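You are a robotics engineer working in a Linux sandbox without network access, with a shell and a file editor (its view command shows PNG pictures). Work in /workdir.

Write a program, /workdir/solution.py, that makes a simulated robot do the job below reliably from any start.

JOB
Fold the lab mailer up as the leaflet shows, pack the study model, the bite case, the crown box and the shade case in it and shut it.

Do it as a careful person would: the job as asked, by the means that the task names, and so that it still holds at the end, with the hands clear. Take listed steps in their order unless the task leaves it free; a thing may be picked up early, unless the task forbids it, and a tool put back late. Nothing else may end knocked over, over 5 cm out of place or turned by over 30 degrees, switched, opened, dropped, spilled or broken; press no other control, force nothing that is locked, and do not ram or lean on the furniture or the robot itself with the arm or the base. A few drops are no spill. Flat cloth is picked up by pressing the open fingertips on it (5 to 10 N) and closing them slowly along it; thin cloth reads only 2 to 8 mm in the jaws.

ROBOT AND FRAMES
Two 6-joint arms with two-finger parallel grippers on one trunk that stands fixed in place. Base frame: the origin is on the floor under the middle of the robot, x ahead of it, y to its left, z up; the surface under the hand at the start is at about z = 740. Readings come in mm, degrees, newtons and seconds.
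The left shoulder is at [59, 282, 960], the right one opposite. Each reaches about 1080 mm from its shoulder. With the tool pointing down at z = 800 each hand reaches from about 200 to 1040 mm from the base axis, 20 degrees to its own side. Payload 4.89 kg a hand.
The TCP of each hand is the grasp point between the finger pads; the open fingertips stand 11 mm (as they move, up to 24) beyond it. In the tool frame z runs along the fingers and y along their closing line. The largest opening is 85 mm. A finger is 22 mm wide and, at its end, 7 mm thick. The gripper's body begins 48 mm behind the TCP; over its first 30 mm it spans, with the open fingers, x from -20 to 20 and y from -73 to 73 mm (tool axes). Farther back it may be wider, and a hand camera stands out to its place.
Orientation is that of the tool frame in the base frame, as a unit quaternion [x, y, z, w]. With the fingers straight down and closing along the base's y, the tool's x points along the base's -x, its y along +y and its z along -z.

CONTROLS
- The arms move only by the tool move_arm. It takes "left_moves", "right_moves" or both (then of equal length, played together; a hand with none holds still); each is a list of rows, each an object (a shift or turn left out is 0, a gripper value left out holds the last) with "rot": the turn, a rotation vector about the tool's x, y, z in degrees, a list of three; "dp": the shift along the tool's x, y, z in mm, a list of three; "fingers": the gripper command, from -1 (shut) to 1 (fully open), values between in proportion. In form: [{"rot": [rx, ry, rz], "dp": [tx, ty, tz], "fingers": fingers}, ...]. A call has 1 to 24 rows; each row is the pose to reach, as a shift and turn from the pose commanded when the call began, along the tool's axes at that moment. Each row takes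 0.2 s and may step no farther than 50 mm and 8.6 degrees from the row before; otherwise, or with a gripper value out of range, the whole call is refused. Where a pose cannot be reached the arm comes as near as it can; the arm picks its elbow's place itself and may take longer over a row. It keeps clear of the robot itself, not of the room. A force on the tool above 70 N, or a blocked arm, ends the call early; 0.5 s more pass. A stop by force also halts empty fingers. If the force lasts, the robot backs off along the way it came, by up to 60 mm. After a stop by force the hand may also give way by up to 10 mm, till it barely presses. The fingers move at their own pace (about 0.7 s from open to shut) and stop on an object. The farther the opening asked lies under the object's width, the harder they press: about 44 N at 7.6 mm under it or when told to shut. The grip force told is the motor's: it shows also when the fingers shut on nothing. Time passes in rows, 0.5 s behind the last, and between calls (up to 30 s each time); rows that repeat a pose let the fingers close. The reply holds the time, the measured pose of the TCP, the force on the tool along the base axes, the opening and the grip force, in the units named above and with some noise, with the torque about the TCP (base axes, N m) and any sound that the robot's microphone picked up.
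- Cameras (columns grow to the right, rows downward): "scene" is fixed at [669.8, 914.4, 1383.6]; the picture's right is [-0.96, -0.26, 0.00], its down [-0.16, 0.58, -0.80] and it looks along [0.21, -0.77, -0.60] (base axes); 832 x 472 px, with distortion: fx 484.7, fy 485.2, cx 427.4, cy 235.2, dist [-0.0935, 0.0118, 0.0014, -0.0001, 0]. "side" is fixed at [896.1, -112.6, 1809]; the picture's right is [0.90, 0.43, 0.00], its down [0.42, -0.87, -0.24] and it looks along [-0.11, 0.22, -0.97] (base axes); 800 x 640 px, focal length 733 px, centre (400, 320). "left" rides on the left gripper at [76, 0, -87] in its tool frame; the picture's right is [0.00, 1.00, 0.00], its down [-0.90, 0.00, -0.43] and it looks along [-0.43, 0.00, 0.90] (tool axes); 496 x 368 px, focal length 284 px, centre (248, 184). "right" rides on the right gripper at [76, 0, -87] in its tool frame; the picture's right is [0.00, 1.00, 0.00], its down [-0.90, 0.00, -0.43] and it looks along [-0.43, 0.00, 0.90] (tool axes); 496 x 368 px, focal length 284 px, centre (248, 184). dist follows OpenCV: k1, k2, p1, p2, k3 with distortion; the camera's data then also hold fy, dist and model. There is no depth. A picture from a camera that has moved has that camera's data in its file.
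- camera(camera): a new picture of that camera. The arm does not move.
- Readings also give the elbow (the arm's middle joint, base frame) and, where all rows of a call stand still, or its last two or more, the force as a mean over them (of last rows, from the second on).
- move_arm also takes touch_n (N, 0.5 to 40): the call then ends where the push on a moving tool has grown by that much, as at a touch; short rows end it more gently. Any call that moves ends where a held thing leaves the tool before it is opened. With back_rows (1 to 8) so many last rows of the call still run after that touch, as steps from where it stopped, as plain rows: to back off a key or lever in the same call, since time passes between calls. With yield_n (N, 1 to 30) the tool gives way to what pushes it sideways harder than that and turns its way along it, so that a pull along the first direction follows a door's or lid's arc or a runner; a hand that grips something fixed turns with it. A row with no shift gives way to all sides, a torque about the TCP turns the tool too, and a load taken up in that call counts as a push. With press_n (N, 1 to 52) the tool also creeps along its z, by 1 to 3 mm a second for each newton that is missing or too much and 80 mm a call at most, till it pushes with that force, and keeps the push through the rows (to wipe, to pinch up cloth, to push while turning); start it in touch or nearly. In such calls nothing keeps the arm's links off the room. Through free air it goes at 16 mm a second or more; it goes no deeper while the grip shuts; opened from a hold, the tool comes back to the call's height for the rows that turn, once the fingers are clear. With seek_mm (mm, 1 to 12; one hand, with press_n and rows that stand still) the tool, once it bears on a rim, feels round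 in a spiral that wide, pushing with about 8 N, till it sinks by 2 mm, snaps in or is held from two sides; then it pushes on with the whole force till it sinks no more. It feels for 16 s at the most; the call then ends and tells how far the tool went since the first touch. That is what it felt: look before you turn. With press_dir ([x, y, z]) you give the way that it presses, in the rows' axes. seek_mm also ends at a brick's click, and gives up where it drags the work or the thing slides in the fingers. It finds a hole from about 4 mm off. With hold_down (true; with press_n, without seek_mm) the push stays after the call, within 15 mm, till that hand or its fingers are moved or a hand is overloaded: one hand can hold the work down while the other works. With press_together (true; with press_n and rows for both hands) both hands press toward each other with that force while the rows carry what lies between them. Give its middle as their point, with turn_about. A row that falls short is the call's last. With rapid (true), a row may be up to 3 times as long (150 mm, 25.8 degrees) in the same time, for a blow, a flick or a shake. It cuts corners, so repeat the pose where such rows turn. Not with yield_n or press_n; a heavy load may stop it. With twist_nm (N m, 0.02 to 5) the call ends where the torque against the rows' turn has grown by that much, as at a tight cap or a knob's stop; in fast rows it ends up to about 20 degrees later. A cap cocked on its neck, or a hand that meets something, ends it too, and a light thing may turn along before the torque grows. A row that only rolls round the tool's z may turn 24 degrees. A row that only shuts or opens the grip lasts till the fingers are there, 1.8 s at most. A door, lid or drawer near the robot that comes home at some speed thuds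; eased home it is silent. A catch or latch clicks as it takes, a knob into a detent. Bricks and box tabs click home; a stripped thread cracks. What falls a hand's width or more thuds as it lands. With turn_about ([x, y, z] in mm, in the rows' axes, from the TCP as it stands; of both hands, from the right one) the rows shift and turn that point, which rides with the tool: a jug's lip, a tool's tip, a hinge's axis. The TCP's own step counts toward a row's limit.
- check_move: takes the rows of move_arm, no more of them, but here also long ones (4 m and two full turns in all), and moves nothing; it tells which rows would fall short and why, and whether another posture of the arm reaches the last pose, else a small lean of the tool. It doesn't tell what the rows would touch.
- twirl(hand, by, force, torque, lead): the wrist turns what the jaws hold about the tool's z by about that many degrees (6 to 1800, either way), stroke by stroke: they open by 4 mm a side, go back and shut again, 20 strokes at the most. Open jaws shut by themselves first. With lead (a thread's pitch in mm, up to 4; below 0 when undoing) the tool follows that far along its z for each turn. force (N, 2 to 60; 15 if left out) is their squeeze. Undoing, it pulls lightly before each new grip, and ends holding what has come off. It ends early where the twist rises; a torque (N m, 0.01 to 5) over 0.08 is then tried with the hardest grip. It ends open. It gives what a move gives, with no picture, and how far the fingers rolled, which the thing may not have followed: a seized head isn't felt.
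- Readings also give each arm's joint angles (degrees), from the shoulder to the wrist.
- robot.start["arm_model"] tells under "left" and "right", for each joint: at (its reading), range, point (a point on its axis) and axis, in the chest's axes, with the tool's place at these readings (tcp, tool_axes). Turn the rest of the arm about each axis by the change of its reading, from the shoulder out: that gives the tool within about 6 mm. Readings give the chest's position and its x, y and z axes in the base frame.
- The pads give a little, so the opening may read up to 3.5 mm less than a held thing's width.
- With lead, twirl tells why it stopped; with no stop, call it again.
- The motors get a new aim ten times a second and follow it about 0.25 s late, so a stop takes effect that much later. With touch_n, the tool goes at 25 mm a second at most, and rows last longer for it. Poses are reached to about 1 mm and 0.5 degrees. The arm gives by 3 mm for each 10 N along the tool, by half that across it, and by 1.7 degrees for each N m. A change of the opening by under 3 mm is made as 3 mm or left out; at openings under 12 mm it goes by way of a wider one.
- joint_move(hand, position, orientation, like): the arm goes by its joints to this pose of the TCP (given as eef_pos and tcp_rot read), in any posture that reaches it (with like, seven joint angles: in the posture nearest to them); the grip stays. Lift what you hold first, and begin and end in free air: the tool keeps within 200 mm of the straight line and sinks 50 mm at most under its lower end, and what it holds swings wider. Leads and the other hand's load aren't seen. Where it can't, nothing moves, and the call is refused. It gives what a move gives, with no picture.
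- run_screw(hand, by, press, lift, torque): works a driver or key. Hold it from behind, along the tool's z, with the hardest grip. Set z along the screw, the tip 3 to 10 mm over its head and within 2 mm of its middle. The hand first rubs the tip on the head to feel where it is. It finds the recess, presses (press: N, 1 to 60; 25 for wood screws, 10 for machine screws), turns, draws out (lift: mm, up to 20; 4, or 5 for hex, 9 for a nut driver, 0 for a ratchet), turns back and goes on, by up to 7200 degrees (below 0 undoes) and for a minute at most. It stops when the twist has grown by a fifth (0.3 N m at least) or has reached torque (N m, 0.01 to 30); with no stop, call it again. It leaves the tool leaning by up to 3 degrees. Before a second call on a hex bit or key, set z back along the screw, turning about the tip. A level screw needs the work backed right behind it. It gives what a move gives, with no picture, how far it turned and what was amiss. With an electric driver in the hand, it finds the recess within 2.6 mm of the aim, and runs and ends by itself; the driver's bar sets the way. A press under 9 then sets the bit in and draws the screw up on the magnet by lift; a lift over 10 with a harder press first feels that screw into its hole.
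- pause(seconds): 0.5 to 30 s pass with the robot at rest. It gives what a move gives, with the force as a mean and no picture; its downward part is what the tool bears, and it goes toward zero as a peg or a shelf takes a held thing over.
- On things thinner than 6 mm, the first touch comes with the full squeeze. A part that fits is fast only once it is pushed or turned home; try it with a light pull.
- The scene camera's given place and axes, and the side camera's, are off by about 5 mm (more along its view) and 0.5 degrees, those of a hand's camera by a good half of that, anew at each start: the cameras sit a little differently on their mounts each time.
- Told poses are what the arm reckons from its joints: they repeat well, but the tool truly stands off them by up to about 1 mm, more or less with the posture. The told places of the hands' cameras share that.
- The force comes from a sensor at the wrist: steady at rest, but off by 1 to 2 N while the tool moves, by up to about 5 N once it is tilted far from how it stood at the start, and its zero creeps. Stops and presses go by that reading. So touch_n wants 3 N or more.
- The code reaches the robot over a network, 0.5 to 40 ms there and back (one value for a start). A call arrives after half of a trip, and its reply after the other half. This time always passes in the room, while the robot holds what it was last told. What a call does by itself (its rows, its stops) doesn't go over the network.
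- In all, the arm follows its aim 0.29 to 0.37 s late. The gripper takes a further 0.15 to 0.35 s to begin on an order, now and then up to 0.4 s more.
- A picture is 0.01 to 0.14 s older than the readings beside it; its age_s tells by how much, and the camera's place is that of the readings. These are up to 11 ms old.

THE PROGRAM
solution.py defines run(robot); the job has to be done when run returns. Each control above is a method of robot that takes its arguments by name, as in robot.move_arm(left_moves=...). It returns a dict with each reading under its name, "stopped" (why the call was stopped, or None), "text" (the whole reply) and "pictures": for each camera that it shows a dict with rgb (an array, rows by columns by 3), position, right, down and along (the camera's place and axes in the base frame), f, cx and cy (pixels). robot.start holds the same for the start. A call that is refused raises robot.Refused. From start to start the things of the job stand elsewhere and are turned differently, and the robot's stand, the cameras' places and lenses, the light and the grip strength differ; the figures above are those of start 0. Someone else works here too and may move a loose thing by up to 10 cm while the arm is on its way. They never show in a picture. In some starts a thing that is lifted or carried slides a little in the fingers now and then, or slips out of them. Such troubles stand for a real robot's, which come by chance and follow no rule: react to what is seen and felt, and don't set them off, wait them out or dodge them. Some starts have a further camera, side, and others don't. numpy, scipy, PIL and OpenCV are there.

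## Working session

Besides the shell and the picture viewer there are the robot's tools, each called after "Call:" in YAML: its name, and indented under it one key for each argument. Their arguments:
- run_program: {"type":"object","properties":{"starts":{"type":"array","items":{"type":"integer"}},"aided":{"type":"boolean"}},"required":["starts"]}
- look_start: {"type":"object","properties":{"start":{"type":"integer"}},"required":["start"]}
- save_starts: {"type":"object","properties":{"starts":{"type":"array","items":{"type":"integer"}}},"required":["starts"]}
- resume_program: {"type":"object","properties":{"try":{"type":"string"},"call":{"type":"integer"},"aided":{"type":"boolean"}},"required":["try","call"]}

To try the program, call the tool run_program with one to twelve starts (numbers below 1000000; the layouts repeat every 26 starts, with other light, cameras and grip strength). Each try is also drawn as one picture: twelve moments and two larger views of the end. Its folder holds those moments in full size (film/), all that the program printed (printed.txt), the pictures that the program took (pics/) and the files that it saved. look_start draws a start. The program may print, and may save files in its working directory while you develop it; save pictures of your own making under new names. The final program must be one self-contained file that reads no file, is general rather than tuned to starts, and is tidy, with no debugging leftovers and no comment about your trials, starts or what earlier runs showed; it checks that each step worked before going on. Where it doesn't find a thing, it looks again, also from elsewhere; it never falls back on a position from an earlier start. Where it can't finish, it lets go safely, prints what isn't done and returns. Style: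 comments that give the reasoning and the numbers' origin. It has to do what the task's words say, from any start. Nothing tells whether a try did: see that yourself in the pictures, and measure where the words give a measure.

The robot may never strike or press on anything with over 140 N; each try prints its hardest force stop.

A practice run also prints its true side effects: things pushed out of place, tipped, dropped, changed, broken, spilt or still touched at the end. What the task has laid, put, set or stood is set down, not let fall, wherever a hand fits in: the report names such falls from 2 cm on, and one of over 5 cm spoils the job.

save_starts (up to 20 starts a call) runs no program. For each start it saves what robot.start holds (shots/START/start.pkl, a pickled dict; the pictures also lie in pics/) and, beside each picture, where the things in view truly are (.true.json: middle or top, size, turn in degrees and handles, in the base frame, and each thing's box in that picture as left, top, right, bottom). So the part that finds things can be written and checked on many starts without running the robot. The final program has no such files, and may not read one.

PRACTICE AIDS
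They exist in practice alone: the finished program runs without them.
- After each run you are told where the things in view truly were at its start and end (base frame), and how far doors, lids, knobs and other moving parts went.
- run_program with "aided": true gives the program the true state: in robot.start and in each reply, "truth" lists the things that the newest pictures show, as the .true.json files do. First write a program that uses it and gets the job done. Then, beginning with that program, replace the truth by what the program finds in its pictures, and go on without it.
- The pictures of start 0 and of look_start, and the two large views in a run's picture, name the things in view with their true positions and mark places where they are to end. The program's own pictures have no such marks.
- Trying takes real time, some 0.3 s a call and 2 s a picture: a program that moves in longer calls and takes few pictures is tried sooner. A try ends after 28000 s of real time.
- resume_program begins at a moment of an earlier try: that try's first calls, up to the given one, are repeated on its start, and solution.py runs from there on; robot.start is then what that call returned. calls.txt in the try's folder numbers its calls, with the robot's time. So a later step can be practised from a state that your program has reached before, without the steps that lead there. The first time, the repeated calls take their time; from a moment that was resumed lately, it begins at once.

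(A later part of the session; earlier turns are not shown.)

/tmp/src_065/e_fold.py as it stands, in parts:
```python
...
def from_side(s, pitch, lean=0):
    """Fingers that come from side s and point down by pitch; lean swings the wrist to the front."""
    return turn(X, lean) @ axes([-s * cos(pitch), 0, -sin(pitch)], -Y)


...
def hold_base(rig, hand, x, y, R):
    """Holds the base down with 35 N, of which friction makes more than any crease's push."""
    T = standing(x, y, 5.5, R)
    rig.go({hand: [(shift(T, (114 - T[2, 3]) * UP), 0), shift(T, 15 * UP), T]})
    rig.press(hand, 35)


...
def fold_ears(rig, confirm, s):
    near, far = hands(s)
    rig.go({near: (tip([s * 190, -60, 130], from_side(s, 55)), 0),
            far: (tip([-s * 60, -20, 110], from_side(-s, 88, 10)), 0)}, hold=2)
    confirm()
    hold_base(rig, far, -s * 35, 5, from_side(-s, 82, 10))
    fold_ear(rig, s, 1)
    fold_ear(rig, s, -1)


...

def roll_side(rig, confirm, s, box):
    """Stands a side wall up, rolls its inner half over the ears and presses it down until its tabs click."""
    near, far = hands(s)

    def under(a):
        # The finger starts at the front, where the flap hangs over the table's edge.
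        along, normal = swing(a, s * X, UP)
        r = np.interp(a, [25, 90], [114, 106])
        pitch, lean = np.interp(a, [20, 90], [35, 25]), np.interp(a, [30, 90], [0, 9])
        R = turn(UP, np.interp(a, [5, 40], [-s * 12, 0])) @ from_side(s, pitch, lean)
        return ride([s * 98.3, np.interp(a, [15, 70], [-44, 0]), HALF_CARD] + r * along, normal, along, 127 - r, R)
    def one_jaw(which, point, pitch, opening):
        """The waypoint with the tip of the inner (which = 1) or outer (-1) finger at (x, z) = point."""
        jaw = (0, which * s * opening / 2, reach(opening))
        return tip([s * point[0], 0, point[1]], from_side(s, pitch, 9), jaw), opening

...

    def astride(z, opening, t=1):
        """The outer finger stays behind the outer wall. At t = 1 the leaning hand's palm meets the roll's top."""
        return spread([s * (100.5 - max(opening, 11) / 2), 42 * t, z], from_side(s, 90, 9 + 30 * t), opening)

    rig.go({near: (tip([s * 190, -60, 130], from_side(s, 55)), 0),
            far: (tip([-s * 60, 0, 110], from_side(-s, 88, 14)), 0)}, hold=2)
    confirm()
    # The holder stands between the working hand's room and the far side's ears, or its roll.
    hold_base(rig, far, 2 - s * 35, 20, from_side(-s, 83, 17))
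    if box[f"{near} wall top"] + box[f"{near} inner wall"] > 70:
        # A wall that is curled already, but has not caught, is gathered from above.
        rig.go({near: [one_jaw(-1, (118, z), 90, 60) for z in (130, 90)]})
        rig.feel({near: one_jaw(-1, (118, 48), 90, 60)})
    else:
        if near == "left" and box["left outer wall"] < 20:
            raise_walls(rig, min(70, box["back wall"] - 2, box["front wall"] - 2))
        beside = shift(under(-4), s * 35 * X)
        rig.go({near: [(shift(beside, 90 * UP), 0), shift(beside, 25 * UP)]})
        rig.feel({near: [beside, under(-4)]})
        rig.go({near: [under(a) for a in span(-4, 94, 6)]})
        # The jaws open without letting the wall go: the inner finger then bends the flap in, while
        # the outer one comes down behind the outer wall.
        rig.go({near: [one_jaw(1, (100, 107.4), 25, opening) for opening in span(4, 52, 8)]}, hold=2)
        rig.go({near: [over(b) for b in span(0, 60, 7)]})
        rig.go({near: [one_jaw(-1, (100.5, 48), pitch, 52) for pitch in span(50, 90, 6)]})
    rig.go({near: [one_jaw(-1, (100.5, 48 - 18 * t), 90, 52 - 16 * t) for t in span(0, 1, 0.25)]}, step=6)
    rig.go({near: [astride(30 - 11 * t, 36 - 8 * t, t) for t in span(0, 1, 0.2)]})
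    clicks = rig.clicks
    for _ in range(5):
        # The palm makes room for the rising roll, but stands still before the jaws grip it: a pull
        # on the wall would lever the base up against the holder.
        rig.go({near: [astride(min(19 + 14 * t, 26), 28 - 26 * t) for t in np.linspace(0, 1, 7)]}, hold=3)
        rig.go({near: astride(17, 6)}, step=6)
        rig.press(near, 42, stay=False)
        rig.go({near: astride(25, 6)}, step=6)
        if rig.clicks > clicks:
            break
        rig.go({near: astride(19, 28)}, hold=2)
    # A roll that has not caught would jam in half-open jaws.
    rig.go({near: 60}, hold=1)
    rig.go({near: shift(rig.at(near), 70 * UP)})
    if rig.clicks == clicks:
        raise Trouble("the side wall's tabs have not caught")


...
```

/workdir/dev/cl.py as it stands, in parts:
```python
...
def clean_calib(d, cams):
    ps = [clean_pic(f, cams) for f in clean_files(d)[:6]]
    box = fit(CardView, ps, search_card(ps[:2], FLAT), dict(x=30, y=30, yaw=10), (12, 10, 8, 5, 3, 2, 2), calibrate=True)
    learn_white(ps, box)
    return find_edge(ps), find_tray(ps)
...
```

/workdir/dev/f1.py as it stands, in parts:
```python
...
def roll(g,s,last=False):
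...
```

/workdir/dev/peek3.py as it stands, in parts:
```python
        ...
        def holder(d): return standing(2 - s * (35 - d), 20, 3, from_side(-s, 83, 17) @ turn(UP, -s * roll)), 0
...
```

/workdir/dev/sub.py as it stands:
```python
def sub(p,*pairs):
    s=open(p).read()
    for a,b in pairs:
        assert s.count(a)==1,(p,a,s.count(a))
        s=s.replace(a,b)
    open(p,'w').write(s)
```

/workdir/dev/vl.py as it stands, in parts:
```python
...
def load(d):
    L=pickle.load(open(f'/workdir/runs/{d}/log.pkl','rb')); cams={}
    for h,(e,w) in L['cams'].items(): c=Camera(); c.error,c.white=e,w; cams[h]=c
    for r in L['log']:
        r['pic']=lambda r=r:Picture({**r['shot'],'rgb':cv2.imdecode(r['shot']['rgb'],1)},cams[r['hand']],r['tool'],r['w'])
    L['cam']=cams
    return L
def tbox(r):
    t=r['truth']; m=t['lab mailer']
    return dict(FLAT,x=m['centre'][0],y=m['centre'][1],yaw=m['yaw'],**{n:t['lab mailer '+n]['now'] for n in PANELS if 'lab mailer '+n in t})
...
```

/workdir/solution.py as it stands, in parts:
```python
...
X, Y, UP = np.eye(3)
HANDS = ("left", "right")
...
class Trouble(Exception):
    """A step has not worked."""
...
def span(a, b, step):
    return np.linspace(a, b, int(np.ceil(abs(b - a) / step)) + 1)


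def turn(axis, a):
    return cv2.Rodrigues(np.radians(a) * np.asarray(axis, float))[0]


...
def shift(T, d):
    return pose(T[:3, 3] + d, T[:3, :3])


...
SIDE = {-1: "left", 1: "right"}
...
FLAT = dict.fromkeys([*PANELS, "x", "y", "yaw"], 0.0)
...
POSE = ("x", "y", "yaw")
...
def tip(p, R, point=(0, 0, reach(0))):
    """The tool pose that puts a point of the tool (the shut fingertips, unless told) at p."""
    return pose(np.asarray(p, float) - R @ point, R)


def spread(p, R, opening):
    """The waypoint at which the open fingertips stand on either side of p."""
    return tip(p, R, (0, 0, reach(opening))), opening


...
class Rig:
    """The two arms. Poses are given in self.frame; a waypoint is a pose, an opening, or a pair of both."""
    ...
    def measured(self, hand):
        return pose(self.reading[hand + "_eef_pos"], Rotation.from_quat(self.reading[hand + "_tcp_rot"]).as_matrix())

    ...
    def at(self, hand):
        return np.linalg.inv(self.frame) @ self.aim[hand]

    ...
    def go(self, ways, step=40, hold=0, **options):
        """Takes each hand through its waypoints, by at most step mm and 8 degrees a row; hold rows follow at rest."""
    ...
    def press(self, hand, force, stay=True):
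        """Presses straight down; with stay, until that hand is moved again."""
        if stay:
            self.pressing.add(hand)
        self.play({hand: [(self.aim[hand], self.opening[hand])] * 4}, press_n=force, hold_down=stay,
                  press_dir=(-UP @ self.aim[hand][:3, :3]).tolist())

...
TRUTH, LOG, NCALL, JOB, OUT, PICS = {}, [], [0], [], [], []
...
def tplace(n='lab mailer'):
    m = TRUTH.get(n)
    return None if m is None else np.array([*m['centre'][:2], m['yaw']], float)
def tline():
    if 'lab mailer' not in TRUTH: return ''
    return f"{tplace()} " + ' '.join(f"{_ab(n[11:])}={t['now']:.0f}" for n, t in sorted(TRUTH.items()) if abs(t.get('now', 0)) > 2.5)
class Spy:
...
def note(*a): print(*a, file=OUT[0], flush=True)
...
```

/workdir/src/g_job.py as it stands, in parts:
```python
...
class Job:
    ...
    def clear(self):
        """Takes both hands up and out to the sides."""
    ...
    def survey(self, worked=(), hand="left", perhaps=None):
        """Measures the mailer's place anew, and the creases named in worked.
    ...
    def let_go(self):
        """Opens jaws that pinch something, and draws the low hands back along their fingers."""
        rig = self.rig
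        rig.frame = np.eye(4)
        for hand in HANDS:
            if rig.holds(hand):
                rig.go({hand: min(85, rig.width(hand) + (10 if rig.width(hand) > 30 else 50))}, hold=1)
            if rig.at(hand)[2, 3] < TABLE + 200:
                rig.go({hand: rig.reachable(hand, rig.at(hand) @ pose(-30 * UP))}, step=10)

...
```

```bash
cd /workdir
python - <<'EOF'
import sys; sys.path.insert(0, 'dev')
from sub import sub
sub('src/e_fold.py',
('''def roll_side(rig, confirm, s, box):
    """Stands a side wall up, rolls its inner half over the ears and presses it down until its tabs click."""
''', '''def latch_roll(rig, s):
    """Shuts the jaws that stand astride a curled side wall, and presses the roll down until its tabs click."""
    def astride(z, opening, t=1):
        """The outer finger stays behind the outer wall. At t = 1 the leaning hand's palm meets the roll's top."""
        return spread([s * (100.5 - max(opening, 11) / 2), 42 * t, z], from_side(s, 90, 9 + 30 * t), opening)

    hand, clicks = SIDE[s], rig.clicks
    rig.go({hand: [astride(48 - 18 * t, 52 - 16 * t, 0) for t in span(0, 1, 0.25)]}, step=6)
    rig.go({hand: [astride(30 - 11 * t, 36 - 8 * t, t) for t in span(0, 1, 0.2)]})
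    for _ in range(5):
        # The palm makes room for the rising roll, but stands still before the jaws grip it: a pull
        # on the wall would lever the base up against the holder.
        rig.go({hand: [astride(min(19 + 14 * t, 26), 28 - 26 * t) for t in np.linspace(0, 1, 7)]}, hold=3)
        rig.go({hand: astride(17, 6)}, step=6)
        rig.press(hand, 42, stay=False)
        rig.go({hand: astride(25, 6)}, step=6)
        if rig.clicks > clicks:
            return
        rig.go({hand: astride(19, 28)}, hold=2)
    raise Trouble("the side wall's tabs have not caught")


def roll_side(rig, confirm, s, box):
    """Stands a side wall up, curls its inner half over the ears and latches it."""
'''),
('''    def astride(z, opening, t=1):
        """The outer finger stays behind the outer wall. At t = 1 the leaning hand's palm meets the roll's top."""
        return spread([s * (100.5 - max(opening, 11) / 2), 42 * t, z], from_side(s, 90, 9 + 30 * t), opening)

    rig.go({near: (tip([s * 190''', '''    rig.go({near: (tip([s * 190'''),
('''    # The holder stands between the working hand's room and the far side's ears, or its roll.
    hold_base(rig, far, 2 - s * 35, 20, from_side(-s, 83, 17))
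''', '''    # The holder is turned about its fingers, so that its knuckles clear both the working hand and the far side's roll.
    hold_base(rig, far, -s * 35, 20, from_side(-s, 83, 17) @ turn(UP, -s * 35))
'''),
('''    rig.go({near: [one_jaw(-1, (100.5, 48 - 18 * t), 90, 52 - 16 * t) for t in span(0, 1, 0.25)]}, step=6)
    rig.go({near: [astride(30 - 11 * t, 36 - 8 * t, t) for t in span(0, 1, 0.2)]})
    clicks = rig.clicks
    for _ in range(5):
        # The palm makes room for the rising roll, but stands still before the jaws grip it: a pull
        # on the wall would lever the base up against the holder.
        rig.go({near: [astride(min(19 + 14 * t, 26), 28 - 26 * t) for t in np.linspace(0, 1, 7)]}, hold=3)
        rig.go({near: astride(17, 6)}, step=6)
        rig.press(near, 42, stay=False)
        rig.go({near: astride(25, 6)}, step=6)
        if rig.clicks > clicks:
            break
        rig.go({near: astride(19, 28)}, hold=2)
    # A roll that has not caught would jam in half-open jaws.
    rig.go({near: 60}, hold=1)
    rig.go({near: shift(rig.at(near), 70 * UP)})
    if rig.clicks == clicks:
        raise Trouble("the side wall's tabs have not caught")
''', '''    try:
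        latch_roll(rig, s)
    finally:
        # A roll that has not caught would jam in half-open jaws, and the box would leave the table with them.
        rig.go({near: 60}, hold=1)
        rig.go({near: shift(rig.at(near), 70 * UP)})
'''))
sub('src/g_job.py',
('''        """Opens jaws that pinch something, and draws the low hands back along their fingers."""
        rig = self.rig
        rig.frame = np.eye(4)
        for hand in HANDS:
''', '''        """Opens jaws that pinch something, and draws the low hands back along their fingers, the holder last."""
        rig = self.rig
        rig.frame = np.eye(4)
        for hand in sorted(HANDS, key=lambda hand: hand in rig.pressing):
'''))
EOF
cat > dev/r7.py <<'EOF'

# test only: a stop is injected at the lines listed in STOPS (function, nth go call, share of rows played)
_play = Rig.play; COUNT = {}
def play(self, paths, **o):
    f = sys._getframe(1)
    while f.f_code.co_name in ('play', 'go', 'feel', 'press'): f = f.f_back
    key = (f.f_code.co_name, id(f)); KEEP.append(f); COUNT[key] = COUNT.get(key, 0) + 1
    if STOPS and STOPS[0][:2] == (key[0], COUNT[key]) and STOPS[0][3] == f.f_locals.get('s', 0):
        share = STOPS.pop(0)[2]
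        _play(self, {h: p[:max(1, int(len(p) * share))] for h, p in paths.items()}, **o)
        for h in self.pressing:
            _play(self, {h: [(shift(self.aim[h], z * UP), self.opening[h]) for z in (5, 9, 9)]}); self.aim[h] = self.measured(h)
        note('* INJECTED', key[0], COUNT[key], self.reading['left_force'], self.reading['right_force'], tline())
        raise Trouble('TEST stop')
    return _play(self, paths, **o)
KEEP = []; Rig.play = play
def run(robot):
    job = Job(Spy(robot)); rig = job.rig
    try:
        job.edge, job.tray = clean_calib(RUN, rig.cameras)
        job.box = {**FLAT, **{k: TRUTH.get('lab mailer ' + k, {}).get('now', 0) for k in FLAT if k not in POSE and 'lab mailer ' + k in TRUTH}, **dict(zip(POSE, tplace())), **KNOWN}
        job.survey()
        for step in STEPS: getattr(job, step)()
        job.clear()
    except Exception: traceback.print_exc(file=sys.stdout)
    finally:
        note('* end', tline())
        j = job; pickle.dump(dict(log=LOG, cams={h: (c.error, c.white) for h, c in j.rig.cameras.items()}, edge=j.edge, tray=j.tray), open('log.pkl', 'wb'))
EOF
./mk.sh dbg cl r7; cat >> solution.py <<'EOF'
RUN = '065_start183'; STEPS = ['roll_sides']
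KNOWN = {'back wall': 74, 'front wall': 77, **{f'{s} {w} ear': 92 for s in HANDS for w in ('back', 'front')}}
STOPS = [('latch_roll', 2, .6, -1), ('latch_roll', 2, .6, 1)]
EOF
```

```text
(no output)
```

Call:
resume_program:
  try: "065_start183"
  call: 129
  aided: true

```text
start 183: the program ran to its end; ended at 695 s after 194 calls; force stops 1, the hardest at 71 N; side effects: none; picture: runs/074_start183/film.png
truly, at the start (base frame, mm): lab mailer middle [751.0, 136.0, 741.0], turned -122.0 degrees; study model middle [799.0, -198.0, 759.0], turned -90.0 degrees; lab mailer inside top [754.0, 134.0, 743.0], turned -122.0 degrees; bite case middle [798.0, -284.0, 758.0], turned -90.0 degrees; crown box middle [878.0, -196.0, 756.0], turned -90.0 degrees; shade case middle [874.0, -284.0, 755.0], turned -90.0 degrees; lab mailer right front ear middle [614.0, 81.0, 741.0], turned to -0.0 degrees (shut 90.0, open 0.0); lab mailer front wall middle [677.0, 183.0, 741.0], turned to 0.0 degrees (shut 90.0, open 0.0); lab mailer right outer wall middle [682.0, 27.0, 741.0], turned to -0.0 degrees (shut 90.0, open 0.0); lab mailer right wall top middle [664.0, -1.0, 741.0], turned to 0.0 degrees (shut 90.0, open 0.0); lab mailer right inner wall middle [646.0, -29.0, 741.0], turned to 0.0 degrees (shut 90.0, open 0.0); yellow job tray middle [832.0, -240.0, 745.0], turned -90.0 degrees; lab mailer left front ear middle [742.0, 284.0, 741.0], turned to -0.0 degrees (shut 90.0, open 0.0); lab mailer right back ear middle [759.0, -11.0, 741.0], turned to 0.0 degrees (shut 90.0, open 0.0); lab mailer back wall middle [824.0, 90.0, 741.0], turned to -0.0 degrees (shut 90.0, open 0.0); lab mailer left outer wall middle [820.0, 245.0, 741.0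], turned to -0.0 degrees (shut 90.0, open 0.0)
truly, at the end (base frame, mm): lab mailer middle [594.0, 264.0, 741.0], turned -91.0 degrees; study model middle [799.0, -198.0, 759.0], turned -90.0 degrees; lab mailer inside top [598.0, 264.0, 743.0], turned -91.0 degrees; bite case middle [798.0, -284.0, 758.0], turned -90.0 degrees; crown box middle [878.0, -196.0, 756.0], turned -90.0 degrees; shade case middle [874.0, -284.0, 755.0], turned -90.0 degrees; lab mailer tuck flap middle [687.0, 263.0, 936.0], turned to 1.1 degrees (shut 90.0, open 0.0); lab mailer lid middle [673.0, 263.0, 855.0], turned to 0.9 degrees (shut 90.0, open 0.0); lab mailer left lid wing middle [674.0, 373.0, 856.0], turned to 0.0 degrees (shut 90.0, open 0.0); lab mailer right lid wing middle [671.0, 154.0, 856.0], turned to 0.0 degrees (shut 90.0, open 0.0); lab mailer right front ear middle [555.0, 170.0, 775.0], turned to 90.3 degrees (shut 90.0, open 0.0); lab mailer back wall middle [656.0, 264.0, 772.0], turned to 78.5 degrees (shut 90.0, open 0.0); lab mailer right inner wall middle [591.0, 68.0, 742.0], turned to -0.0 degrees (shut 90.0, open 0.0); lab mailer front wall middle [531.0, 265.0, 771.0], turned to 78.7 degrees (shut 90.0, open 0.0); lab mailer left back ear middle [633.0, 358.0, 775.0], turned to 92.3 degrees (shut 90.0, open 0.0); lab mailer right back ear middle [630.0, 170.0, 775.0], turned to 93.4 degrees (shut 90.0, open 0.0)
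truly, parts that move: lab mailer right front ear turns from 90 (shut) to 0 (open) degrees: -0 at the start, -10.7 to 159.1 on the way, 90.3 at the end; lab mailer front wall turns from 90 (shut) to 0 (open) degrees: 0 at the start, -1.2 to 140 on the way, 78.7 at the end; lab mailer right outer wall turns from 90 (shut) to 0 (open) degrees: -0 at the start, -0 to -0 on the way, 0 at the end; lab mailer right wall top turns from 90 (shut) to 0 (open) degrees: 0 at the start, 0 to 0 on the way, 0 at the end; lab mailer right inner wall turns from 90 (shut) to 0 (open) degrees: 0 at the start, 0 to 0 on the way, -0 at the end; lab mailer left front ear turns from 90 (shut) to 0 (open) degrees: -0 at the start, -10.7 to 160.7 on the way, 92.3 at the end; lab mailer right back ear turns from 90 (shut) to 0 (open) degrees: 0 at the start, -5.4 to 163.3 on the way, 93.4 at the end; lab mailer back wall turns from 90 (shut) to 0 (open) degrees: -0 at the start, -0.2 to 142.2 on the way, 78.5 at the end
Looking again: TEST stop.
Looking again: the arm stopped in row 2 (left hand): the force on the tool passed its limit at 71 N (the readings are from after the stop); the commanded pose is now the measured one.
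Looking again: the side wall's tabs have not caught.
Looking again: the side wall's tabs have not caught.
Traceback (most recent call last):
  File "solution.py", line 1792, in run
    for step in STEPS: getattr(job, step)()
                       ~~~~~~~~~~~~~~~~~~^^
  File "solution.py", line 1576, in roll_sides
    self.fold(self.box_at_edge, lambda rig: roll_side(rig, self.confirm, s, self.box),
    ~~~~~~~~~^^^^^^^^^^^^^^^^^^^^^^^^^^^^^^^^^^^^^^^^^^^^^^^^^^^^^^^^^^^^^^^^^^^^^^^^^
  File "solution.py", line 1545, in fold
    raise Trouble("the card does not stay folded")
<run_path>.Trouble: the card does not stay folded
```

```bash
cd /workdir && d=$(ls -d runs/*_start183 | tail -1); echo $d; grep '^\*' $d/trace.txt | grep -v hardest | cut -c1-220
```

```text
runs/074_start183
* [3] survey x1 q=0.95 [589.3 260.4 -89.9] err [-0.7  0.4  0.1] 
* [7] confirm roll_side q=0.94
* [22] latch_roll:1070 ['stopped in row 5 (left hand): the held thing left the tool; the commanded pose is now the measured one']
* INJECTED latch_roll 2 [-2.6, 1.0, 3.0] [-0.3, -1.0, 18.7] [591. 261. -90.] BW=85 FW=85 LBE=92 LFE=92 LIW=56 LOW=90 LWT=94 RBE=94 RFE=90
* [34] survey x1 q=0.93 [590.1 261.  -90.1] err [-0.9  0.  -0.1] BW=84/84 FW=83/84
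* [38] confirm roll_side q=0.82
* [50] latch_roll:1076 ['stopped in row 2 (left hand): the held thing left the tool; the commanded pose is now the measured one']
* [52] latch_roll:1077 ['stopped in row 1 (left hand): the held thing left the tool; the commanded pose is now the measured one']
* [53] latch_roll:1077 ['stopped in row 3 (left hand): the held thing left the tool; the commanded pose is now the measured one']
* [54] latch_roll:1077 ['stopped in row 2 (left hand): the held thing left the tool; the commanded pose is now the measured one']
* [55] latch_roll:1077 ['stopped in row 1 (left hand): the held thing left the tool; the commanded pose is now the measured one']
* [57] latch_roll:1081 ['stopped in row 3 (left hand): the held thing left the tool; the commanded pose is now the measured one']
* [60] latch_roll:1076 ['stopped in row 2 (left hand): the held thing left the tool; the commanded pose is now the measured one']
* [63] latch_roll:1078 ['stopped in row 2 (left hand): the held thing left the tool; the commanded pose is now the measured one']
* [65] latch_roll:1081 ['stopped in row 3 (left hand): the held thing left the tool; the commanded pose is now the measured one']
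* [68] latch_roll:1076 ['stopped in row 2 (left hand): the held thing left the tool; the commanded pose is now the measured one']
* [71] latch_roll:1078 ['stopped in row 2 (left hand): the held thing left the tool; the commanded pose is now the measured one']
* [73] latch_roll:1081 ['stopped in row 3 (left hand): the held thing left the tool; the commanded pose is now the measured one']
* [76] latch_roll:1076 ['stopped in row 2 (left hand): the held thing left the tool; the commanded pose is now the measured one']
* [79] latch_roll:1078 ['stopped in row 2 (left hand): the held thing left the tool; the commanded pose is now the measured one']
* [81] latch_roll:1081 ['stopped in row 3 (left hand): the held thing left the tool; the commanded pose is now the measured one']
* [82] latch_roll:1081 ['stopped in row 2 (left hand): the held thing left the tool; the commanded pose is now the measured one']
* [83] latch_roll:1081 ['stopped in row 1 (left hand): the held thing left the tool; the commanded pose is now the measured one']
* [84] latch_roll:1075 ['stopped in row 3 (left hand): the held thing left the tool; the commanded pose is now the measured one']
* [88] latch_roll:1078 ['stopped in row 2 (left hand): the force on the tool passed its limit at 71 N (the readings are from after the stop); the commanded']
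* [97] survey x1 q=0.94 [590.9 262.5 -90. ] err [-1.1  0.5  0. ] BW=84/84 FW=83/84
* [101] confirm roll_side q=0.82
* [114] latch_roll:1077 ['stopped in row 4 (left hand): the held thing left the tool; the commanded pose is now the measured one']
* [146] survey x1 q=0.92 [592.2 263.4 -90.6] err [-0.8 -0.6  0.4] BW=79/79 FW=79/79
* [150] confirm roll_side q=0.86
* [194] survey x1 q=0.92 [592.8 264.  -90.6] err [-1.2  0.   0.4] BW=78/78 FW=78/79
* end [594. 264. -91.] BW=78 FW=79 LBE=92 LFE=92 LIW=59 LOW=6 LWT=121 RBE=93 RFE=90
```

```bash
cd /workdir && grep -v '^\*' runs/074_start183/trace.txt | sed -n '5,62p' | sed 's/RBE=.. RFE=..//; s/tcp.*//' | cut -c1-200
```

```text
[8] t=288 hold_base:963  [590. 260. -90.] BW=75 FW=77 LBE=92 LFE=91  | F [ 1.  -1.5 -0.4] [ 0.2 -0.4  0.5] w 0.0 0.0 24.0 
[9] t=290 hold_base:964  [590. 261. -90.] BW=75 FW=77 LBE=92 LFE=91  | F [ 1.  -1.3 -0.5] [-5.7 -7.9 32. ] w 0.0 0.0 20.0 
[10] t=293 raise_walls:1053  [590. 261. -90.] BW=75 FW=77 LBE=92 LFE=91  | F [ 0.  -0.9  0.2] [-6.4 -8.4 35.7] w 64.8 0.0 19.8 
[11] t=295 raise_walls:1054  [590. 261. -90.] BW=75 FW=80 LBE=92 LFE=90  | F [1.1 0.  3. ] [-6.3 -8.5 35.5] w 65.7 0.0 19.8 
[12] t=299 raise_walls:1055  [590. 261. -90.] BW=76 FW=92 LBE=92 LFE=91  | F [1.3 0.6 3.1] [-6.1 -8.3 35.2] w 19.6 0.0 19.6 
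[13] t=305 raise_walls:1058  [591. 261. -90.] BW=76 FW=84 LBE=92 LFE=91  | F [ 1.2 -1.8 -2.2] [-5.9 -8.1 35.1] w 0.0 0.0 20.6 
[14] t=309 raise_walls:1059  [591. 261. -90.] BW=92 FW=84 LBE=92 LFE=91  | F [ 1.8 -1.3 -1.5] [-5.4 -7.9 35.3] w 0.0 0.0 20.7 
[15] t=313 raise_walls:1060  [591. 261. -90.] BW=84 FW=84 LBE=92 LFE=91  | F [ 1.  -1.5 -1.2] [-5.6 -7.5 35.4] w 0.0 0.0 20.3 
[16] t=314 roll_side:1119  [591. 261. -90.] BW=84 FW=84 LBE=92 LFE=91  | F [ 1.7 -2.2 -1.1] [-5.7 -7.8 35.2] w 0.0 0.0 19.6 
[17] t=318 roll_side:1120  [591. 261. -90.] BW=84 FW=84 LBE=92 LFE=91  | F [ 1.7 -2.3 -1. ] [-5.2 -7.1 35.3] w 0.0 0.0 19.9 
[18] t=322 roll_side:1121  [591. 261. -90.] BW=84 FW=84 LBE=92 LFE=91 LIW=6 LOW=88 LWT=7  | F [ 2.  -1.8 -2.5] [-5.5 -6.9 35. ] w 0.0 0.0 20.1 
[19] t=324 roll_side:1124  [591. 261. -90.] BW=84 FW=84 LBE=92 LFE=91 LIW=4 LOW=87 LWT=4  | F [ 1.8 -1.8 -1.7] [-5.2 -6.8 34.8] w 51.9 0.0 20.4 
[20] t=327 roll_side:1125  [591. 261. -90.] BW=84 FW=84 LBE=97 LFE=96 LIW=13 LOW=91 LWT=44  | F [2.3 0.  0.8] [-5.  -6.8 35.3] w 51.9 0.0 20.1 
[21] t=329 roll_side:1126  [591. 261. -90.] BW=84 FW=84 LBE=95 LFE=95 LIW=21 LOW=91 LWT=88  | F [-1.1 -0.3  2. ] [-4.3 -6.2 34.5] w 51.9 0.0 20.1 
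[22] t=331 latch_roll:1070 touch [591. 261. -90.] BW=85 FW=85 LBE=94 LFE=94 LIW=49 LOW=90 LWT=91  | F [ 0.5 -0.9  2.7] [-5.  -6.7 35.2] w 36.8 0.0 19.7 
[23] t=332 latch_roll:1070  [591. 261. -90.] BW=84 FW=84 LBE=92 LFE=92 LIW=48 LOW=90 LWT=92  | F [0.9 0.3 2.4] [-4.3 -6.2 34.9] w 36.4 0.0 20.0 
[24] t=334 latch_roll:1071  [591. 261. -90.] BW=85 FW=85 LBE=92 LFE=92 LIW=56 LOW=90 LWT=94  | F [-3.1  0.6  2.6] [-4.3 -6.5 34.8] w 32.1 0.0 20.3 
[25] t=335 latch_roll:1071  [591. 261. -90.] BW=85 FW=85 LBE=92 LFE=92 LIW=56 LOW=90 LWT=94  | F [-2.6  1.   3. ] [-0.3 -1.  18.7] w 32.3 0.0 24.3 
[26] t=337 roll_side:1131  [591. 261. -90.] BW=85 FW=85 LBE=89 LFE=89 LIW=44 LOW=88 LWT=90  | F [ 0.  -0.8  1.2] [-0.2 -0.7 18.9] w 60.1 0.0 24.0 
[27] t=338 roll_side:1132  [591. 261. -90.] BW=84 FW=84 LBE=88 LFE=88 LIW=28 LOW=88 LWT=53  | F [-0.1 -0.1  0.1] [-0.2 -0.8 18.9] w 60.1 0.0 23.8 
[28] t=340 let_go:1663  [591. 261. -90.] BW=84 FW=84 LBE=88 LFE=88 LIW=28 LOW=88 LWT=53  | F [-0.1 -0.1  0. ] [-0.1 -0.8 18.5] w 60.1 0.0 24.2 
[29] t=342 let_go:1663  [591. 261. -90.] BW=84 FW=84 LBE=88 LFE=88 LIW=28 LOW=88 LWT=53  | F [ 0.1 -0.3 -0.3] [ 0.3 -0.2  0.3] w 60.1 0.0 24.1 
[30] t=342 let_go:1663  [591. 261. -90.] BW=84 FW=84 LBE=88 LFE=88 LIW=28 LOW=88 LWT=53  | F [ 0.1 -0.3 -0.1] [0.1 0.1 0.2] w 60.1 0.0 24.1 
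[31] t=344 clear:1411  [591. 261. -90.] BW=84 FW=84 LBE=88 LFE=88 LIW=28 LOW=88 LWT=53  | F [-0.4 -0.9  0.1] [ 0.3 -0.2  0.3] w 60.1 0.0 24.0 
[32] t=346 clear:1412  [591. 261. -90.] BW=84 FW=84 LBE=88 LFE=88 LIW=28 LOW=51 LWT=53  | F [ 0.2 -0.9  0. ] [ 0.5 -0.5  0.3] w 60.1 0.0 24.2 
[33] t=348 survey:1455  [591. 261. -90.] BW=84 FW=84 LBE=88 LFE=88 LIW=28 LOW=51 LWT=53  | F [ 0.4 -0.2 -0.4] [ 0.3 -0.5  0.1] w 85.3 0.0 24.8 
[35] t=354 clear:1412  [591. 261. -90.] BW=84 FW=84 LBE=88 LFE=88 LIW=28 LOW=51 LWT=53  | F [ 0.5 -1.2 -0.8] [ 0.8 -0.4  0.4] w 85.3 0.0 24.1 
[36] t=357 roll_side:1106  [591. 261. -90.] BW=84 FW=84 LBE=88 LFE=88 LIW=28 LOW=51 LWT=53  | F [ 0.8 -1.5 -1.2] [ 0.2 -0.7  0.6] w 0.0 0.0 24.4 
[39] t=359 hold_base:963  [591. 261. -90.] BW=84 FW=84 LBE=88 LFE=88 LIW=28 LOW=51 LWT=53  | F [ 0.8 -1.9 -0.8] [ 0.4 -0.5  0.7] w 0.0 0.0 24.9 
[40] t=360 hold_base:964  [591. 261. -90.] BW=84 FW=84 LBE=88 LFE=88 LIW=28 LOW=51 LWT=53  | F [ 0.6 -1.5 -1.1] [-5.3 -8.5 31.7] w 0.0 0.0 20.2 
[41] t=362 roll_side:1119  [591. 261. -90.] BW=84 FW=84 LBE=88 LFE=88 LIW=28 LOW=51 LWT=53  | F [ 1.3 -2.4 -1.7] [-6.8 -9.4 35.8] w 0.0 0.0 20.0 
[42] t=365 roll_side:1120  [591. 261. -90.] BW=84 FW=84 LBE=88 LFE=88 LIW=28 LOW=51 LWT=53  | F [ 1.7 -2.4 -1.3] [-5.9 -8.9 35.1] w 0.0 0.0 19.8 
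[43] t=370 roll_side:1121  [591. 261. -90.] BW=84 FW=84 LBE=88 LFE=88 LIW=28 LOW=51 LWT=53  | F [ 1.4 -2.7 -2.1] [-5.5 -8.7 35.3] w 0.0 0.0 19.9 
[44] t=372 roll_side:1124  [591. 261. -90.] BW=84 FW=84 LBE=88 LFE=88 LIW=37 LOW=37 LWT=80  | F [ 0.8 -2.  -0.3] [-5.6 -8.6 34.9] w 52.4 0.0 20.3 
[45] t=375 roll_side:1125  [591. 261. -90.] BW=84 FW=84 LBE=113 LFE=113 LIW=33 LOW=60 LWT=81  | F [2.2 0.9 3.3] [-6.1 -8.6 35.9] w 54.7 0.0 19.8 
[46] t=377 roll_side:1126  [591. 261. -90.] BW=85 FW=85 LBE=120 LFE=120 LIW=34 LOW=67 LWT=78  | F [0.8 1.4 4.8] [-5.5 -8.  35.3] w 56.4 0.0 20.3 
[47] t=379 latch_roll:1070  [591. 261. -90.] BW=85 FW=85 LBE=106 LFE=109 LIW=48 LOW=62 LWT=68  | F [ 1.5 -7.4 12.7] [-4.5 -7.5 34.7] w 45.2 0.0 20.1 
[48] t=382 latch_roll:1071  [591. 261. -90.] BW=86 FW=85 LBE=83 LFE=87 LIW=37 LOW=50 LWT=79  | F [-12.8  -1.5  28.5] [-1.9 -7.3 33.7] w 61.2 0.0 20.7 
[49] t=394 latch_roll:1075  [592. 261. -91.] BW=87 FW=87 LBE=83 LFE=83 LIW=39 LOW=47 LWT=79  | F [-7.5  0.4 12.1] [-2.3 -7.3 34.3] w 52.4 0.0 20.2 
[50] t=396 latch_roll:1076 touch [592. 261. -91.] BW=87 FW=87 LBE=83 LFE=83 LIW=39 LOW=46 LWT=79  | F [-1.3 -1.   3.2] [-2.5 -7.2 34.4] w 51.2 0.0 20.0 
[51] t=396 latch_roll:1076  [592. 261. -91.] BW=87 FW=87 LBE=83 LFE=83 LIW=39 LOW=46 LWT=79  | F [-7.  -4.3 43.4] [-0.9 -5.8 33.2] w 51.2 0.0 19.9 
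[52] t=397 latch_roll:1077 touch [592. 261. -91.] BW=87 FW=87 LBE=83 LFE=83 LIW=39 LOW=45 LWT=79  | F [-2.9  0.2  3.9] [-3.4 -7.4 35. ] w 49.1 0.0 20.2 
[53] t=398 latch_roll:1077 touch [592. 261. -91.] BW=87 FW=87 LBE=84 LFE=84 LIW=41 LOW=45 LWT=78  | F [-5.8 -0.1  5. ] [-4.2 -8.6 36.5] w 47.6 0.0 19.7 
[54] t=400 latch_roll:1077 touch [592. 262. -91.] BW=88 FW=88 LBE=84 LFE=84 LIW=42 LOW=45 LWT=77  | F [-3.1 -0.3  3.7] [-3.9 -8.6 36.4] w 46.8 0.0 20.1 
[55] t=401 latch_roll:1077 touch [592. 262. -91.] BW=88 FW=88 LBE=84 LFE=84 LIW=42 LOW=45 LWT=77  | F [-2.9  0.3  3.7] [-4.5 -8.2 36.8] w 46.8 0.0 19.1 
[56] t=402 latch_roll:1078  [592. 262. -91.] BW=88 FW=88 LBE=84 LFE=84 LIW=41 LOW=44 LWT=78  | F [-4.2 -4.8 24.9] [-2.6 -7.3 35.7] w 46.3 0.0 20.0 
[57] t=403 latch_roll:1081 touch [592. 262. -91.] BW=88 FW=87 LBE=98 LFE=98 LIW=34 LOW=46 LWT=84  | F [-6.3  5.9  8.6] [-3.3 -8.7 36.3] w 48.9 0.0 19.9 
[58] t=404 latch_roll:1081  [592. 262. -91.] BW=88 FW=87 LBE=101 LFE=101 LIW=29 LOW=47 LWT=89  | F [ 2.5 -0.3 38.7] [-2.4 -7.2 35.3] w 58.4 0.0 20.6 
[59] t=417 latch_roll:1075  [592. 262. -91.] BW=88 FW=88 LBE=92 LFE=92 LIW=35 LOW=44 LWT=84  | F [-4.6  1.9 27.1] [-2.1 -7.2 35.2] w 46.3 0.0 20.4 
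[60] t=418 latch_roll:1076 touch [592. 262. -91.] BW=87 FW=87 LBE=92 LFE=92 LIW=38 LOW=44 LWT=82  | F [-2.9  0.1  3.2] [-3.5 -7.9 36.3] w 45.6 0.0 20.1 
[61] t=419 latch_roll:1076  [592. 262. -91.] BW=87 FW=87 LBE=90 LFE=90 LIW=39 LOW=44 LWT=81  | F [-0.8 -6.1 46.5] [-1.8 -4.8 34.5] w 45.2 0.0 19.6 
[62] t=420 latch_roll:1077  [592. 262. -91.] BW=87 FW=87 LBE=88 LFE=88 LIW=40 LOW=43 LWT=80  | F [-0.9 -2.7 41.9] [-1.9 -4.6 34.8] w 45.2 0.0 20.2 
[63] t=422 latch_roll:1078 touch [592. 262. -91.] BW=87 FW=87 LBE=88 LFE=88 LIW=41 LOW=43 LWT=79  | F [-2.9  1.2  4.4] [-3.8 -6.  36.5] w 45.2 0.0 19.8 
[64] t=423 latch_roll:1078  [592. 262. -91.] BW=87 FW=87 LBE=88 LFE=88 LIW=41 LOW=43 LWT=79  | F [-1.3 -0.2 27.2] [-2.6 -5.5 35.1] w 45.2 0.0 19.6 
[65] t=424 latch_roll:1081 touch [592. 262. -91.] BW=87 FW=87 LBE=102 LFE=102 LIW=36 LOW=45 LWT=83  | F [-5.2  5.5  8.6] [-3.  -5.6 35.9] w 48.9 0.0 19.6 
[66] t=425 latch_roll:1081  [592. 262. -91.] BW=87 FW=87 LBE=108 LFE=108 LIW=29 LOW=46 LWT=90  | F [ 6.4  1.5 40. ] [-2.1 -5.  35.2] w 55.6 0.0 19.6 
[67] t=437 latch_roll:1075  [592. 262. -91.] BW=87 FW=87 LBE=98 LFE=98 LIW=37 LOW=43 LWT=83  | F [ 2.   0.7 27. ] [-2.6 -5.1 35.4] w 44.4 0.0 19.9 
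[68] t=439 latch_roll:1076 touch [592. 262. -91.] BW=87 FW=87 LBE=97 LFE=97 LIW=39 LOW=43 LWT=82  | F [-1.8  0.   2.7] [-3.5 -5.4 36.1] w 43.5 0.0 19.7 
```

```bash
cd /workdir && cat dev/vl.py; grep -n 'def ' src/b_see.py; sed -n '/^def measure_mailer/,/^def [a-z_]*(.*/p' src/b_see.py; sed -n '/^def score/,/^def search_card/p' src/b_see.py
```

```text
# offline harness for the logs of dev/dbg.py
import glob,pickle,sys,time
for f in sorted(glob.glob('/workdir/src/*.py')): exec(compile(open(f).read(),f,'exec'))
np.set_printoptions(precision=1,suppress=True,linewidth=200)
def load(d):
    L=pickle.load(open(f'/workdir/runs/{d}/log.pkl','rb')); cams={}
    for h,(e,w) in L['cams'].items(): c=Camera(); c.error,c.white=e,w; cams[h]=c
    for r in L['log']:
        r['pic']=lambda r=r:Picture({**r['shot'],'rgb':cv2.imdecode(r['shot']['rgb'],1)},cams[r['hand']],r['tool'],r['w'])
    L['cam']=cams
    return L
def tbox(r):
    t=r['truth']; m=t['lab mailer']
    return dict(FLAT,x=m['centre'][0],y=m['centre'][1],yaw=m['yaw'],**{n:t['lab mailer '+n]['now'] for n in PANELS if 'lab mailer '+n in t})
def tthing(r,n):
    m=r['truth'][n]; return dict(name=n,x=m['centre'][0],y=m['centre'][1],z=m['centre'][2]-THINGS[n].size[2]/2,yaw=m['yaw'],swell=0,box=r['box'])
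def draw(p,View=None,state=None,k=2,radius=1.5,text=''):
    im=cv2.resize(np.clip(p.rgb*215,0,255).astype('u1')[...,::-1].copy(),None,fx=k,fy=k,interpolation=cv2.INTER_CUBIC)
    for st in (state if isinstance(state,list) else [state] if state else []):
        v=View(p,st); px,off,cl=find_rims(v,st,radius)
        for q,c in zip(px,cl): cv2.circle(im,tuple(((q+.5)*k-.5).round().astype(int)),1,(0,255,0) if c>.5 else (0,0,255),-1)
    cv2.putText(im,text,(4,16),0,0.55,(0,255,255),1)
    return im
def save(ims,cols=2):
    ims=list(ims)
    while len(ims)%cols: ims.append(np.zeros_like(ims[0]))
    cv2.imwrite('/workdir/v/a.png',np.vstack([np.hstack(ims[k:k+cols]) for k in range(0,len(ims),cols)]))
def models():
    for d,i,tag,shot,tool,w,cam,t,box in pickle.load(open('/tmp/sm.pkl','rb')):
        c=Camera(); c.error,c.white=cam
        yield f'{d}:{i}{tag[0]}',Picture({**shot,'rgb':cv2.imdecode(shot['rgb'],1)},c,tool,w),t,box
8:    def __init__(self):
14:    def __init__(self, shot, camera, tool, opening):
32:    def rgb(self):
38:    def frame(self):
41:    def project(self, points):
46:    def shows(self, pixels):
49:    def unlike(self, colour):
58:def sample(image, pixels, outside=None):
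66:def each(frames, points):
78:    def __init__(self, picture, state):
104:    def pixels(self, state):
108:    def contrast(self, pixels):
117:        def dip(c):
127:def find_rims(view, state, radius):
142:def fit(View, pictures, state, doubt, radii=(8, 5, 3, 2, 2), calibrate=False, parts=None):
177:def agreement(View, pictures, state, radius=1.5):
187:def place_of(state):
191:def same_place(a, b):
195:def plan_grid(step, z, x=(420, 1250), y=(-520, 720)):
201:def plan(pictures, feature, grid):
212:def search_card(pictures, state, parts=range(len(PANELS))):
242:def learn_white(pictures, state):
250:def find_edge(pictures):
270:def find_tray(pictures):
287:    def __init__(self, picture, state):
305:    def frame(state):
308:    def pixels(self, state):
312:    def contrast(self, pixels):
318:def score(View, pictures, state, radius=1.5):
323:def search_thing(pictures, name, z, edge, box, upset):
361:def family(name):
369:def sweep(pictures, state, name, angles):
371:    def bent(angle):
376:    def merit(guess):
383:def measure_mailer(pictures, state, worked, search):
def measure_mailer(pictures, state, worked, search):
    """The mailer's place from the panels that were left alone, then the angles of the creases that
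    were worked, from the base outward. With search, the place in state is not trusted."""
    steady = [i for i in NUMBER.values() if not any(i in family(name) for name in worked)]
    if search:
        state = search_card(pictures, state, steady)
    state = fit(CardView, pictures, state, dict(x=10, y=10, yaw=4), (14, 10) * search + (8, 5, 3, 2), parts=steady)
    expected = state
    for name in worked:
        if name == "tuck flap" and state["lid"] > TUCKED:
            continue
        # The back wall carries the lid, whose end moves by 4 mm a degree.
        state = sweep(pictures, state, name, range(0, 125, 1 if name == "back wall" else 2))
    doubt = {name: 4 if name in worked else 0.7 for name in PANELS if state[name] > 20}
    close = fit(CardView, pictures, state, {"x": 1, "y": 1, "yaw": 0.5, "lid": 1, **doubt}, (3, 2, 2))
    # Where little is seen of the steady panels, they may give the place several mm off and so mislead the sweep.
    loose = max((fit(CardView, pictures, guess, {"x": 5, "y": 5, "yaw": 2, "lid": 1, **doubt})
                 for guess in (state, expected)[:1 + bool(worked)]), key=lambda guess: score(CardView, pictures, guess))
    return loose if score(CardView, pictures, loose) > score(CardView, pictures, close) + 0.08 else close
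def score(View, pictures, state, radius=1.5):
    """The share of a model's marks that the pictures confirm; few marks in view count against it."""
    return (lambda clear: clear.sum() / (len(clear) + 5))(agreement(View, pictures, state, radius)[1])


def search_thing(pictures, name, z, edge, box, upset):
    """The best match for a thing that stands at height z anywhere on the table, with its score.

    With upset, it may also lie on its side or end. More pictures than one tell its height and slant,
    should it have fallen on the tray's rim or on another thing.
    """
    thing, first, step = THINGS[name], pictures[:1], 2
    for picture in pictures:
        # The card's brown cut edges would pass for orange or plaster.
        rims = CardView(picture, box)
        for pixel in rims.pixels(box)[~rims.lit]:
            cv2.circle(picture.free, pixel.round().astype(int), 5, 0, -1)
    grid = plan_grid(step, z + thing.shape[:, 2].mean(), (edge, edge + 500), (-520, 620))
    like = np.nan_to_num(np.clip(1.3 - plan(first, lambda p: p.unlike(thing.colour), grid) / 0.1, 0, 1))
    # A blob of the thing's size that stands out from its surroundings.
    radius = np.sqrt(thing.size[0] * thing.size[1]) / 2 / step
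    blob = cv2.GaussianBlur(like, (0, 0), 0.7 * radius) - 0.7 * cv2.GaussianBlur(like, (0, 0), 1.6 * radius)
    best = (0, None)
    for _ in range(3):
        row, column = np.unravel_index(blob.argmax(), blob.shape)
        if blob[row, column] < 0.06 or best[0] > 0.8:
            break
        cv2.circle(blob, (column, row), int(2 * radius), 0, -1)
        x, y, _ = grid[row, column]
        # It counts as fallen only if that fits clearly better.
        for posture, handicap in [(thing, 0)] + [(thing.fallen(a), 0.1) for a in (0, 90) if upset]:
            for yaw in range(0, posture.period, 30):
                state = dict(box=box, name=name, thing=posture, x=x, y=y, z=z, yaw=yaw, roll=0, pitch=0, swell=0)
                state = fit(ThingView, first, state, dict(x=10, y=10, yaw=40, swell=0.4), (8, 6, 5, 4, 3, 2))
                if pictures[1:]:
                    state = fit(ThingView, pictures, {**state, "swell": 0},
                                dict(x=10, y=10, z=10, yaw=10, roll=8, pitch=8, swell=0.4), (12, 8, 6, 4, 3, 2))
                best = max(best, (score(ThingView, pictures, state, 2) - handicap, state), key=lambda pair: pair[0])
            if best[0] > 0.85:
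                break
    return best


def family(name):
    """Indices of a panel and of all that hang on it."""
    names = [name]
    for other, (parent, *_) in PANELS.items():
        names += [other] * (parent in names)
    return [NUMBER[n] for n in names]


def sweep(pictures, state, name, angles):
    """The angle of one crease at which its panels fit the pictures best."""
    def bent(angle):
        # The tuck flap stands out as its crease holds it, until the lid takes it behind the front wall.
        flap = np.interp(angle, [TUCKED, TUCKED + 1, 90], [50, 103, 88]) if name == "lid" else state["tuck flap"]
        return {**state, "tuck flap": flap, name: angle}

    def merit(guess):
        panel, clear = agreement(CardView, pictures, guess, 2)
        return (clear[np.isin(panel, family(name))] - 0.3).sum()

    return max(map(bent, angles), key=merit)


def measure_mailer(pictures, state, worked, search):
    """The mailer's place from the panels that were left alone, then the angles of the creases that
    were worked, from the base outward. With search, the place in state is not trusted."""
    steady = [i for i in NUMBER.values() if not any(i in family(name) for name in worked)]
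    if search:
        state = search_card(pictures, state, steady)
    state = fit(CardView, pictures, state, dict(x=10, y=10, yaw=4), (14, 10) * search + (8, 5, 3, 2), parts=steady)
    expected = state
    for name in worked:
        if name == "tuck flap" and state["lid"] > TUCKED:
            continue
        # The back wall carries the lid, whose end moves by 4 mm a degree.
        state = sweep(pictures, state, name, range(0, 125, 1 if name == "back wall" else 2))
    doubt = {name: 4 if name in worked else 0.7 for name in PANELS if state[name] > 20}
    close = fit(CardView, pictures, state, {"x": 1, "y": 1, "yaw": 0.5, "lid": 1, **doubt}, (3, 2, 2))
    # Where little is seen of the steady panels, they may give the place several mm off and so mislead the sweep.
    loose = max((fit(CardView, pictures, guess, {"x": 5, "y": 5, "yaw": 2, "lid": 1, **doubt})
                 for guess in (state, expected)[:1 + bool(worked)]), key=lambda guess: score(CardView, pictures, guess))
    return loose if score(CardView, pictures, loose) > score(CardView, pictures, close) + 0.08 else close
```

```bash
cd /workdir && sed -n '/^PANELS/,/^def panel_frames/p' src/a_geo.py | head -70; sed -n '/^def panel_frames/,/^$/p' src/a_geo.py; cat > dev/y1.py <<'EOF'
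exec(open('/workdir/dev/vl.py').read())
L = load(sys.argv[1])
for i, r in enumerate(L['log']):
    t = tbox(r); b = r['box']
    print(i, r['n'], r['tag'], r['hand'], [(k[:12], round(b[k]), round(t[k])) for k in b if 'wall' in k and (b[k] or t[k])])
EOF
python dev/y1.py 074_start183
```

```text
PANELS = cut_blank()
NUMBER = {name: i for i, name in enumerate(PANELS)}
FLAT = dict.fromkeys([*PANELS, "x", "y", "yaw"], 0.0)


def inside(outline, points):
    side = np.array([(points - a) @ ((b - a)[::-1] * (1, -1)) for a, b in sides(outline)])
    return (side > 0).all(0) | (side < 0).all(0)


def rim_marks():
    """Marks along all panels' sides: the panel, the place, the outward normal, and the crease that
    runs there (-1 on a cut edge)."""
    marks = []
    for i, (name, (_, _, _, outline)) in enumerate(PANELS.items()):
        for a, b in sides(outline):
            normal = unit([b[1] - a[1], a[0] - b[0], 0])
            normal *= np.sign(normal[:2] @ (a - outline.mean(0)))
            crease = -1
            for j, (other, (parent, point, axis, _)) in enumerate(PANELS.items()):
                if parent and name in (other, parent) and np.allclose(np.subtract([a, b], point) @ axis[1::-1], 0):
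                    crease = j
            # The thumb notch takes the middle of the front wall's rim.
            marks += [(i, (*p, 0), normal, crease) for p in dots(a, b, 5) if name != "front wall" or abs(p[0]) > 12]
    return [np.array(column) for column in zip(*marks)]


RIM_PANEL, RIM_PLACE, RIM_NORMAL, RIM_CREASE = rim_marks()


def panel_frames(state):
def panel_frames(state):
    """Where each panel stands; state holds x, y, yaw and the creases' angles by panel name."""
    frames = {None: lying([state["x"], state["y"], state["yaw"]], TABLE + HALF_CARD)}
    for name, (parent, point, axis, _) in PANELS.items():
        R, p = turn(axis, state[name]), np.array([*point, 0])
        frames[name] = frames[parent] @ pose(p - R @ p, R)
    return np.array([frames[name] for name in PANELS])

0 3 survey left [('front wall', 77, 77), ('back wall', 74, 75)]
1 6 confirm left [('front wall', 76, 77), ('back wall', 74, 75)]
2 7 confirm right [('front wall', 76, 77), ('back wall', 74, 75)]
3 34 survey left [('front wall', 76, 84), ('back wall', 74, 84), ('left outer w', 0, 51), ('left wall to', 0, 53), ('left inner w', 0, 28)]
4 37 confirm left [('front wall', 83, 84), ('back wall', 84, 84), ('left outer w', 96, 51), ('left wall to', 0, 53), ('left inner w', 0, 28)]
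5 38 confirm right [('front wall', 83, 84), ('back wall', 84, 84), ('left outer w', 96, 51), ('left wall to', 0, 53), ('left inner w', 0, 28)]
6 97 survey left [('front wall', 83, 84), ('back wall', 84, 84), ('left outer w', 96, 46), ('left wall to', 0, 53), ('left inner w', 0, 28)]
7 100 confirm left [('front wall', 83, 84), ('back wall', 84, 84), ('left outer w', 93, 46), ('left wall to', 0, 53), ('left inner w', 0, 28)]
8 101 confirm right [('front wall', 83, 84), ('back wall', 84, 84), ('left outer w', 93, 46), ('left wall to', 0, 53), ('left inner w', 0, 28)]
9 146 survey left [('front wall', 83, 79), ('back wall', 84, 79), ('left outer w', 93, 6), ('left wall to', 0, 121), ('left inner w', 0, 60)]
10 149 confirm left [('front wall', 79, 79), ('back wall', 79, 79), ('left outer w', 100, 6), ('left wall to', 2, 121), ('left inner w', 0, 60)]
11 150 confirm right [('front wall', 79, 79), ('back wall', 79, 79), ('left outer w', 100, 6), ('left wall to', 2, 121), ('left inner w', 0, 60)]
12 194 survey left [('front wall', 79, 79), ('back wall', 79, 78), ('left outer w', 100, 6), ('left wall to', 2, 121), ('left inner w', 0, 59)]
```

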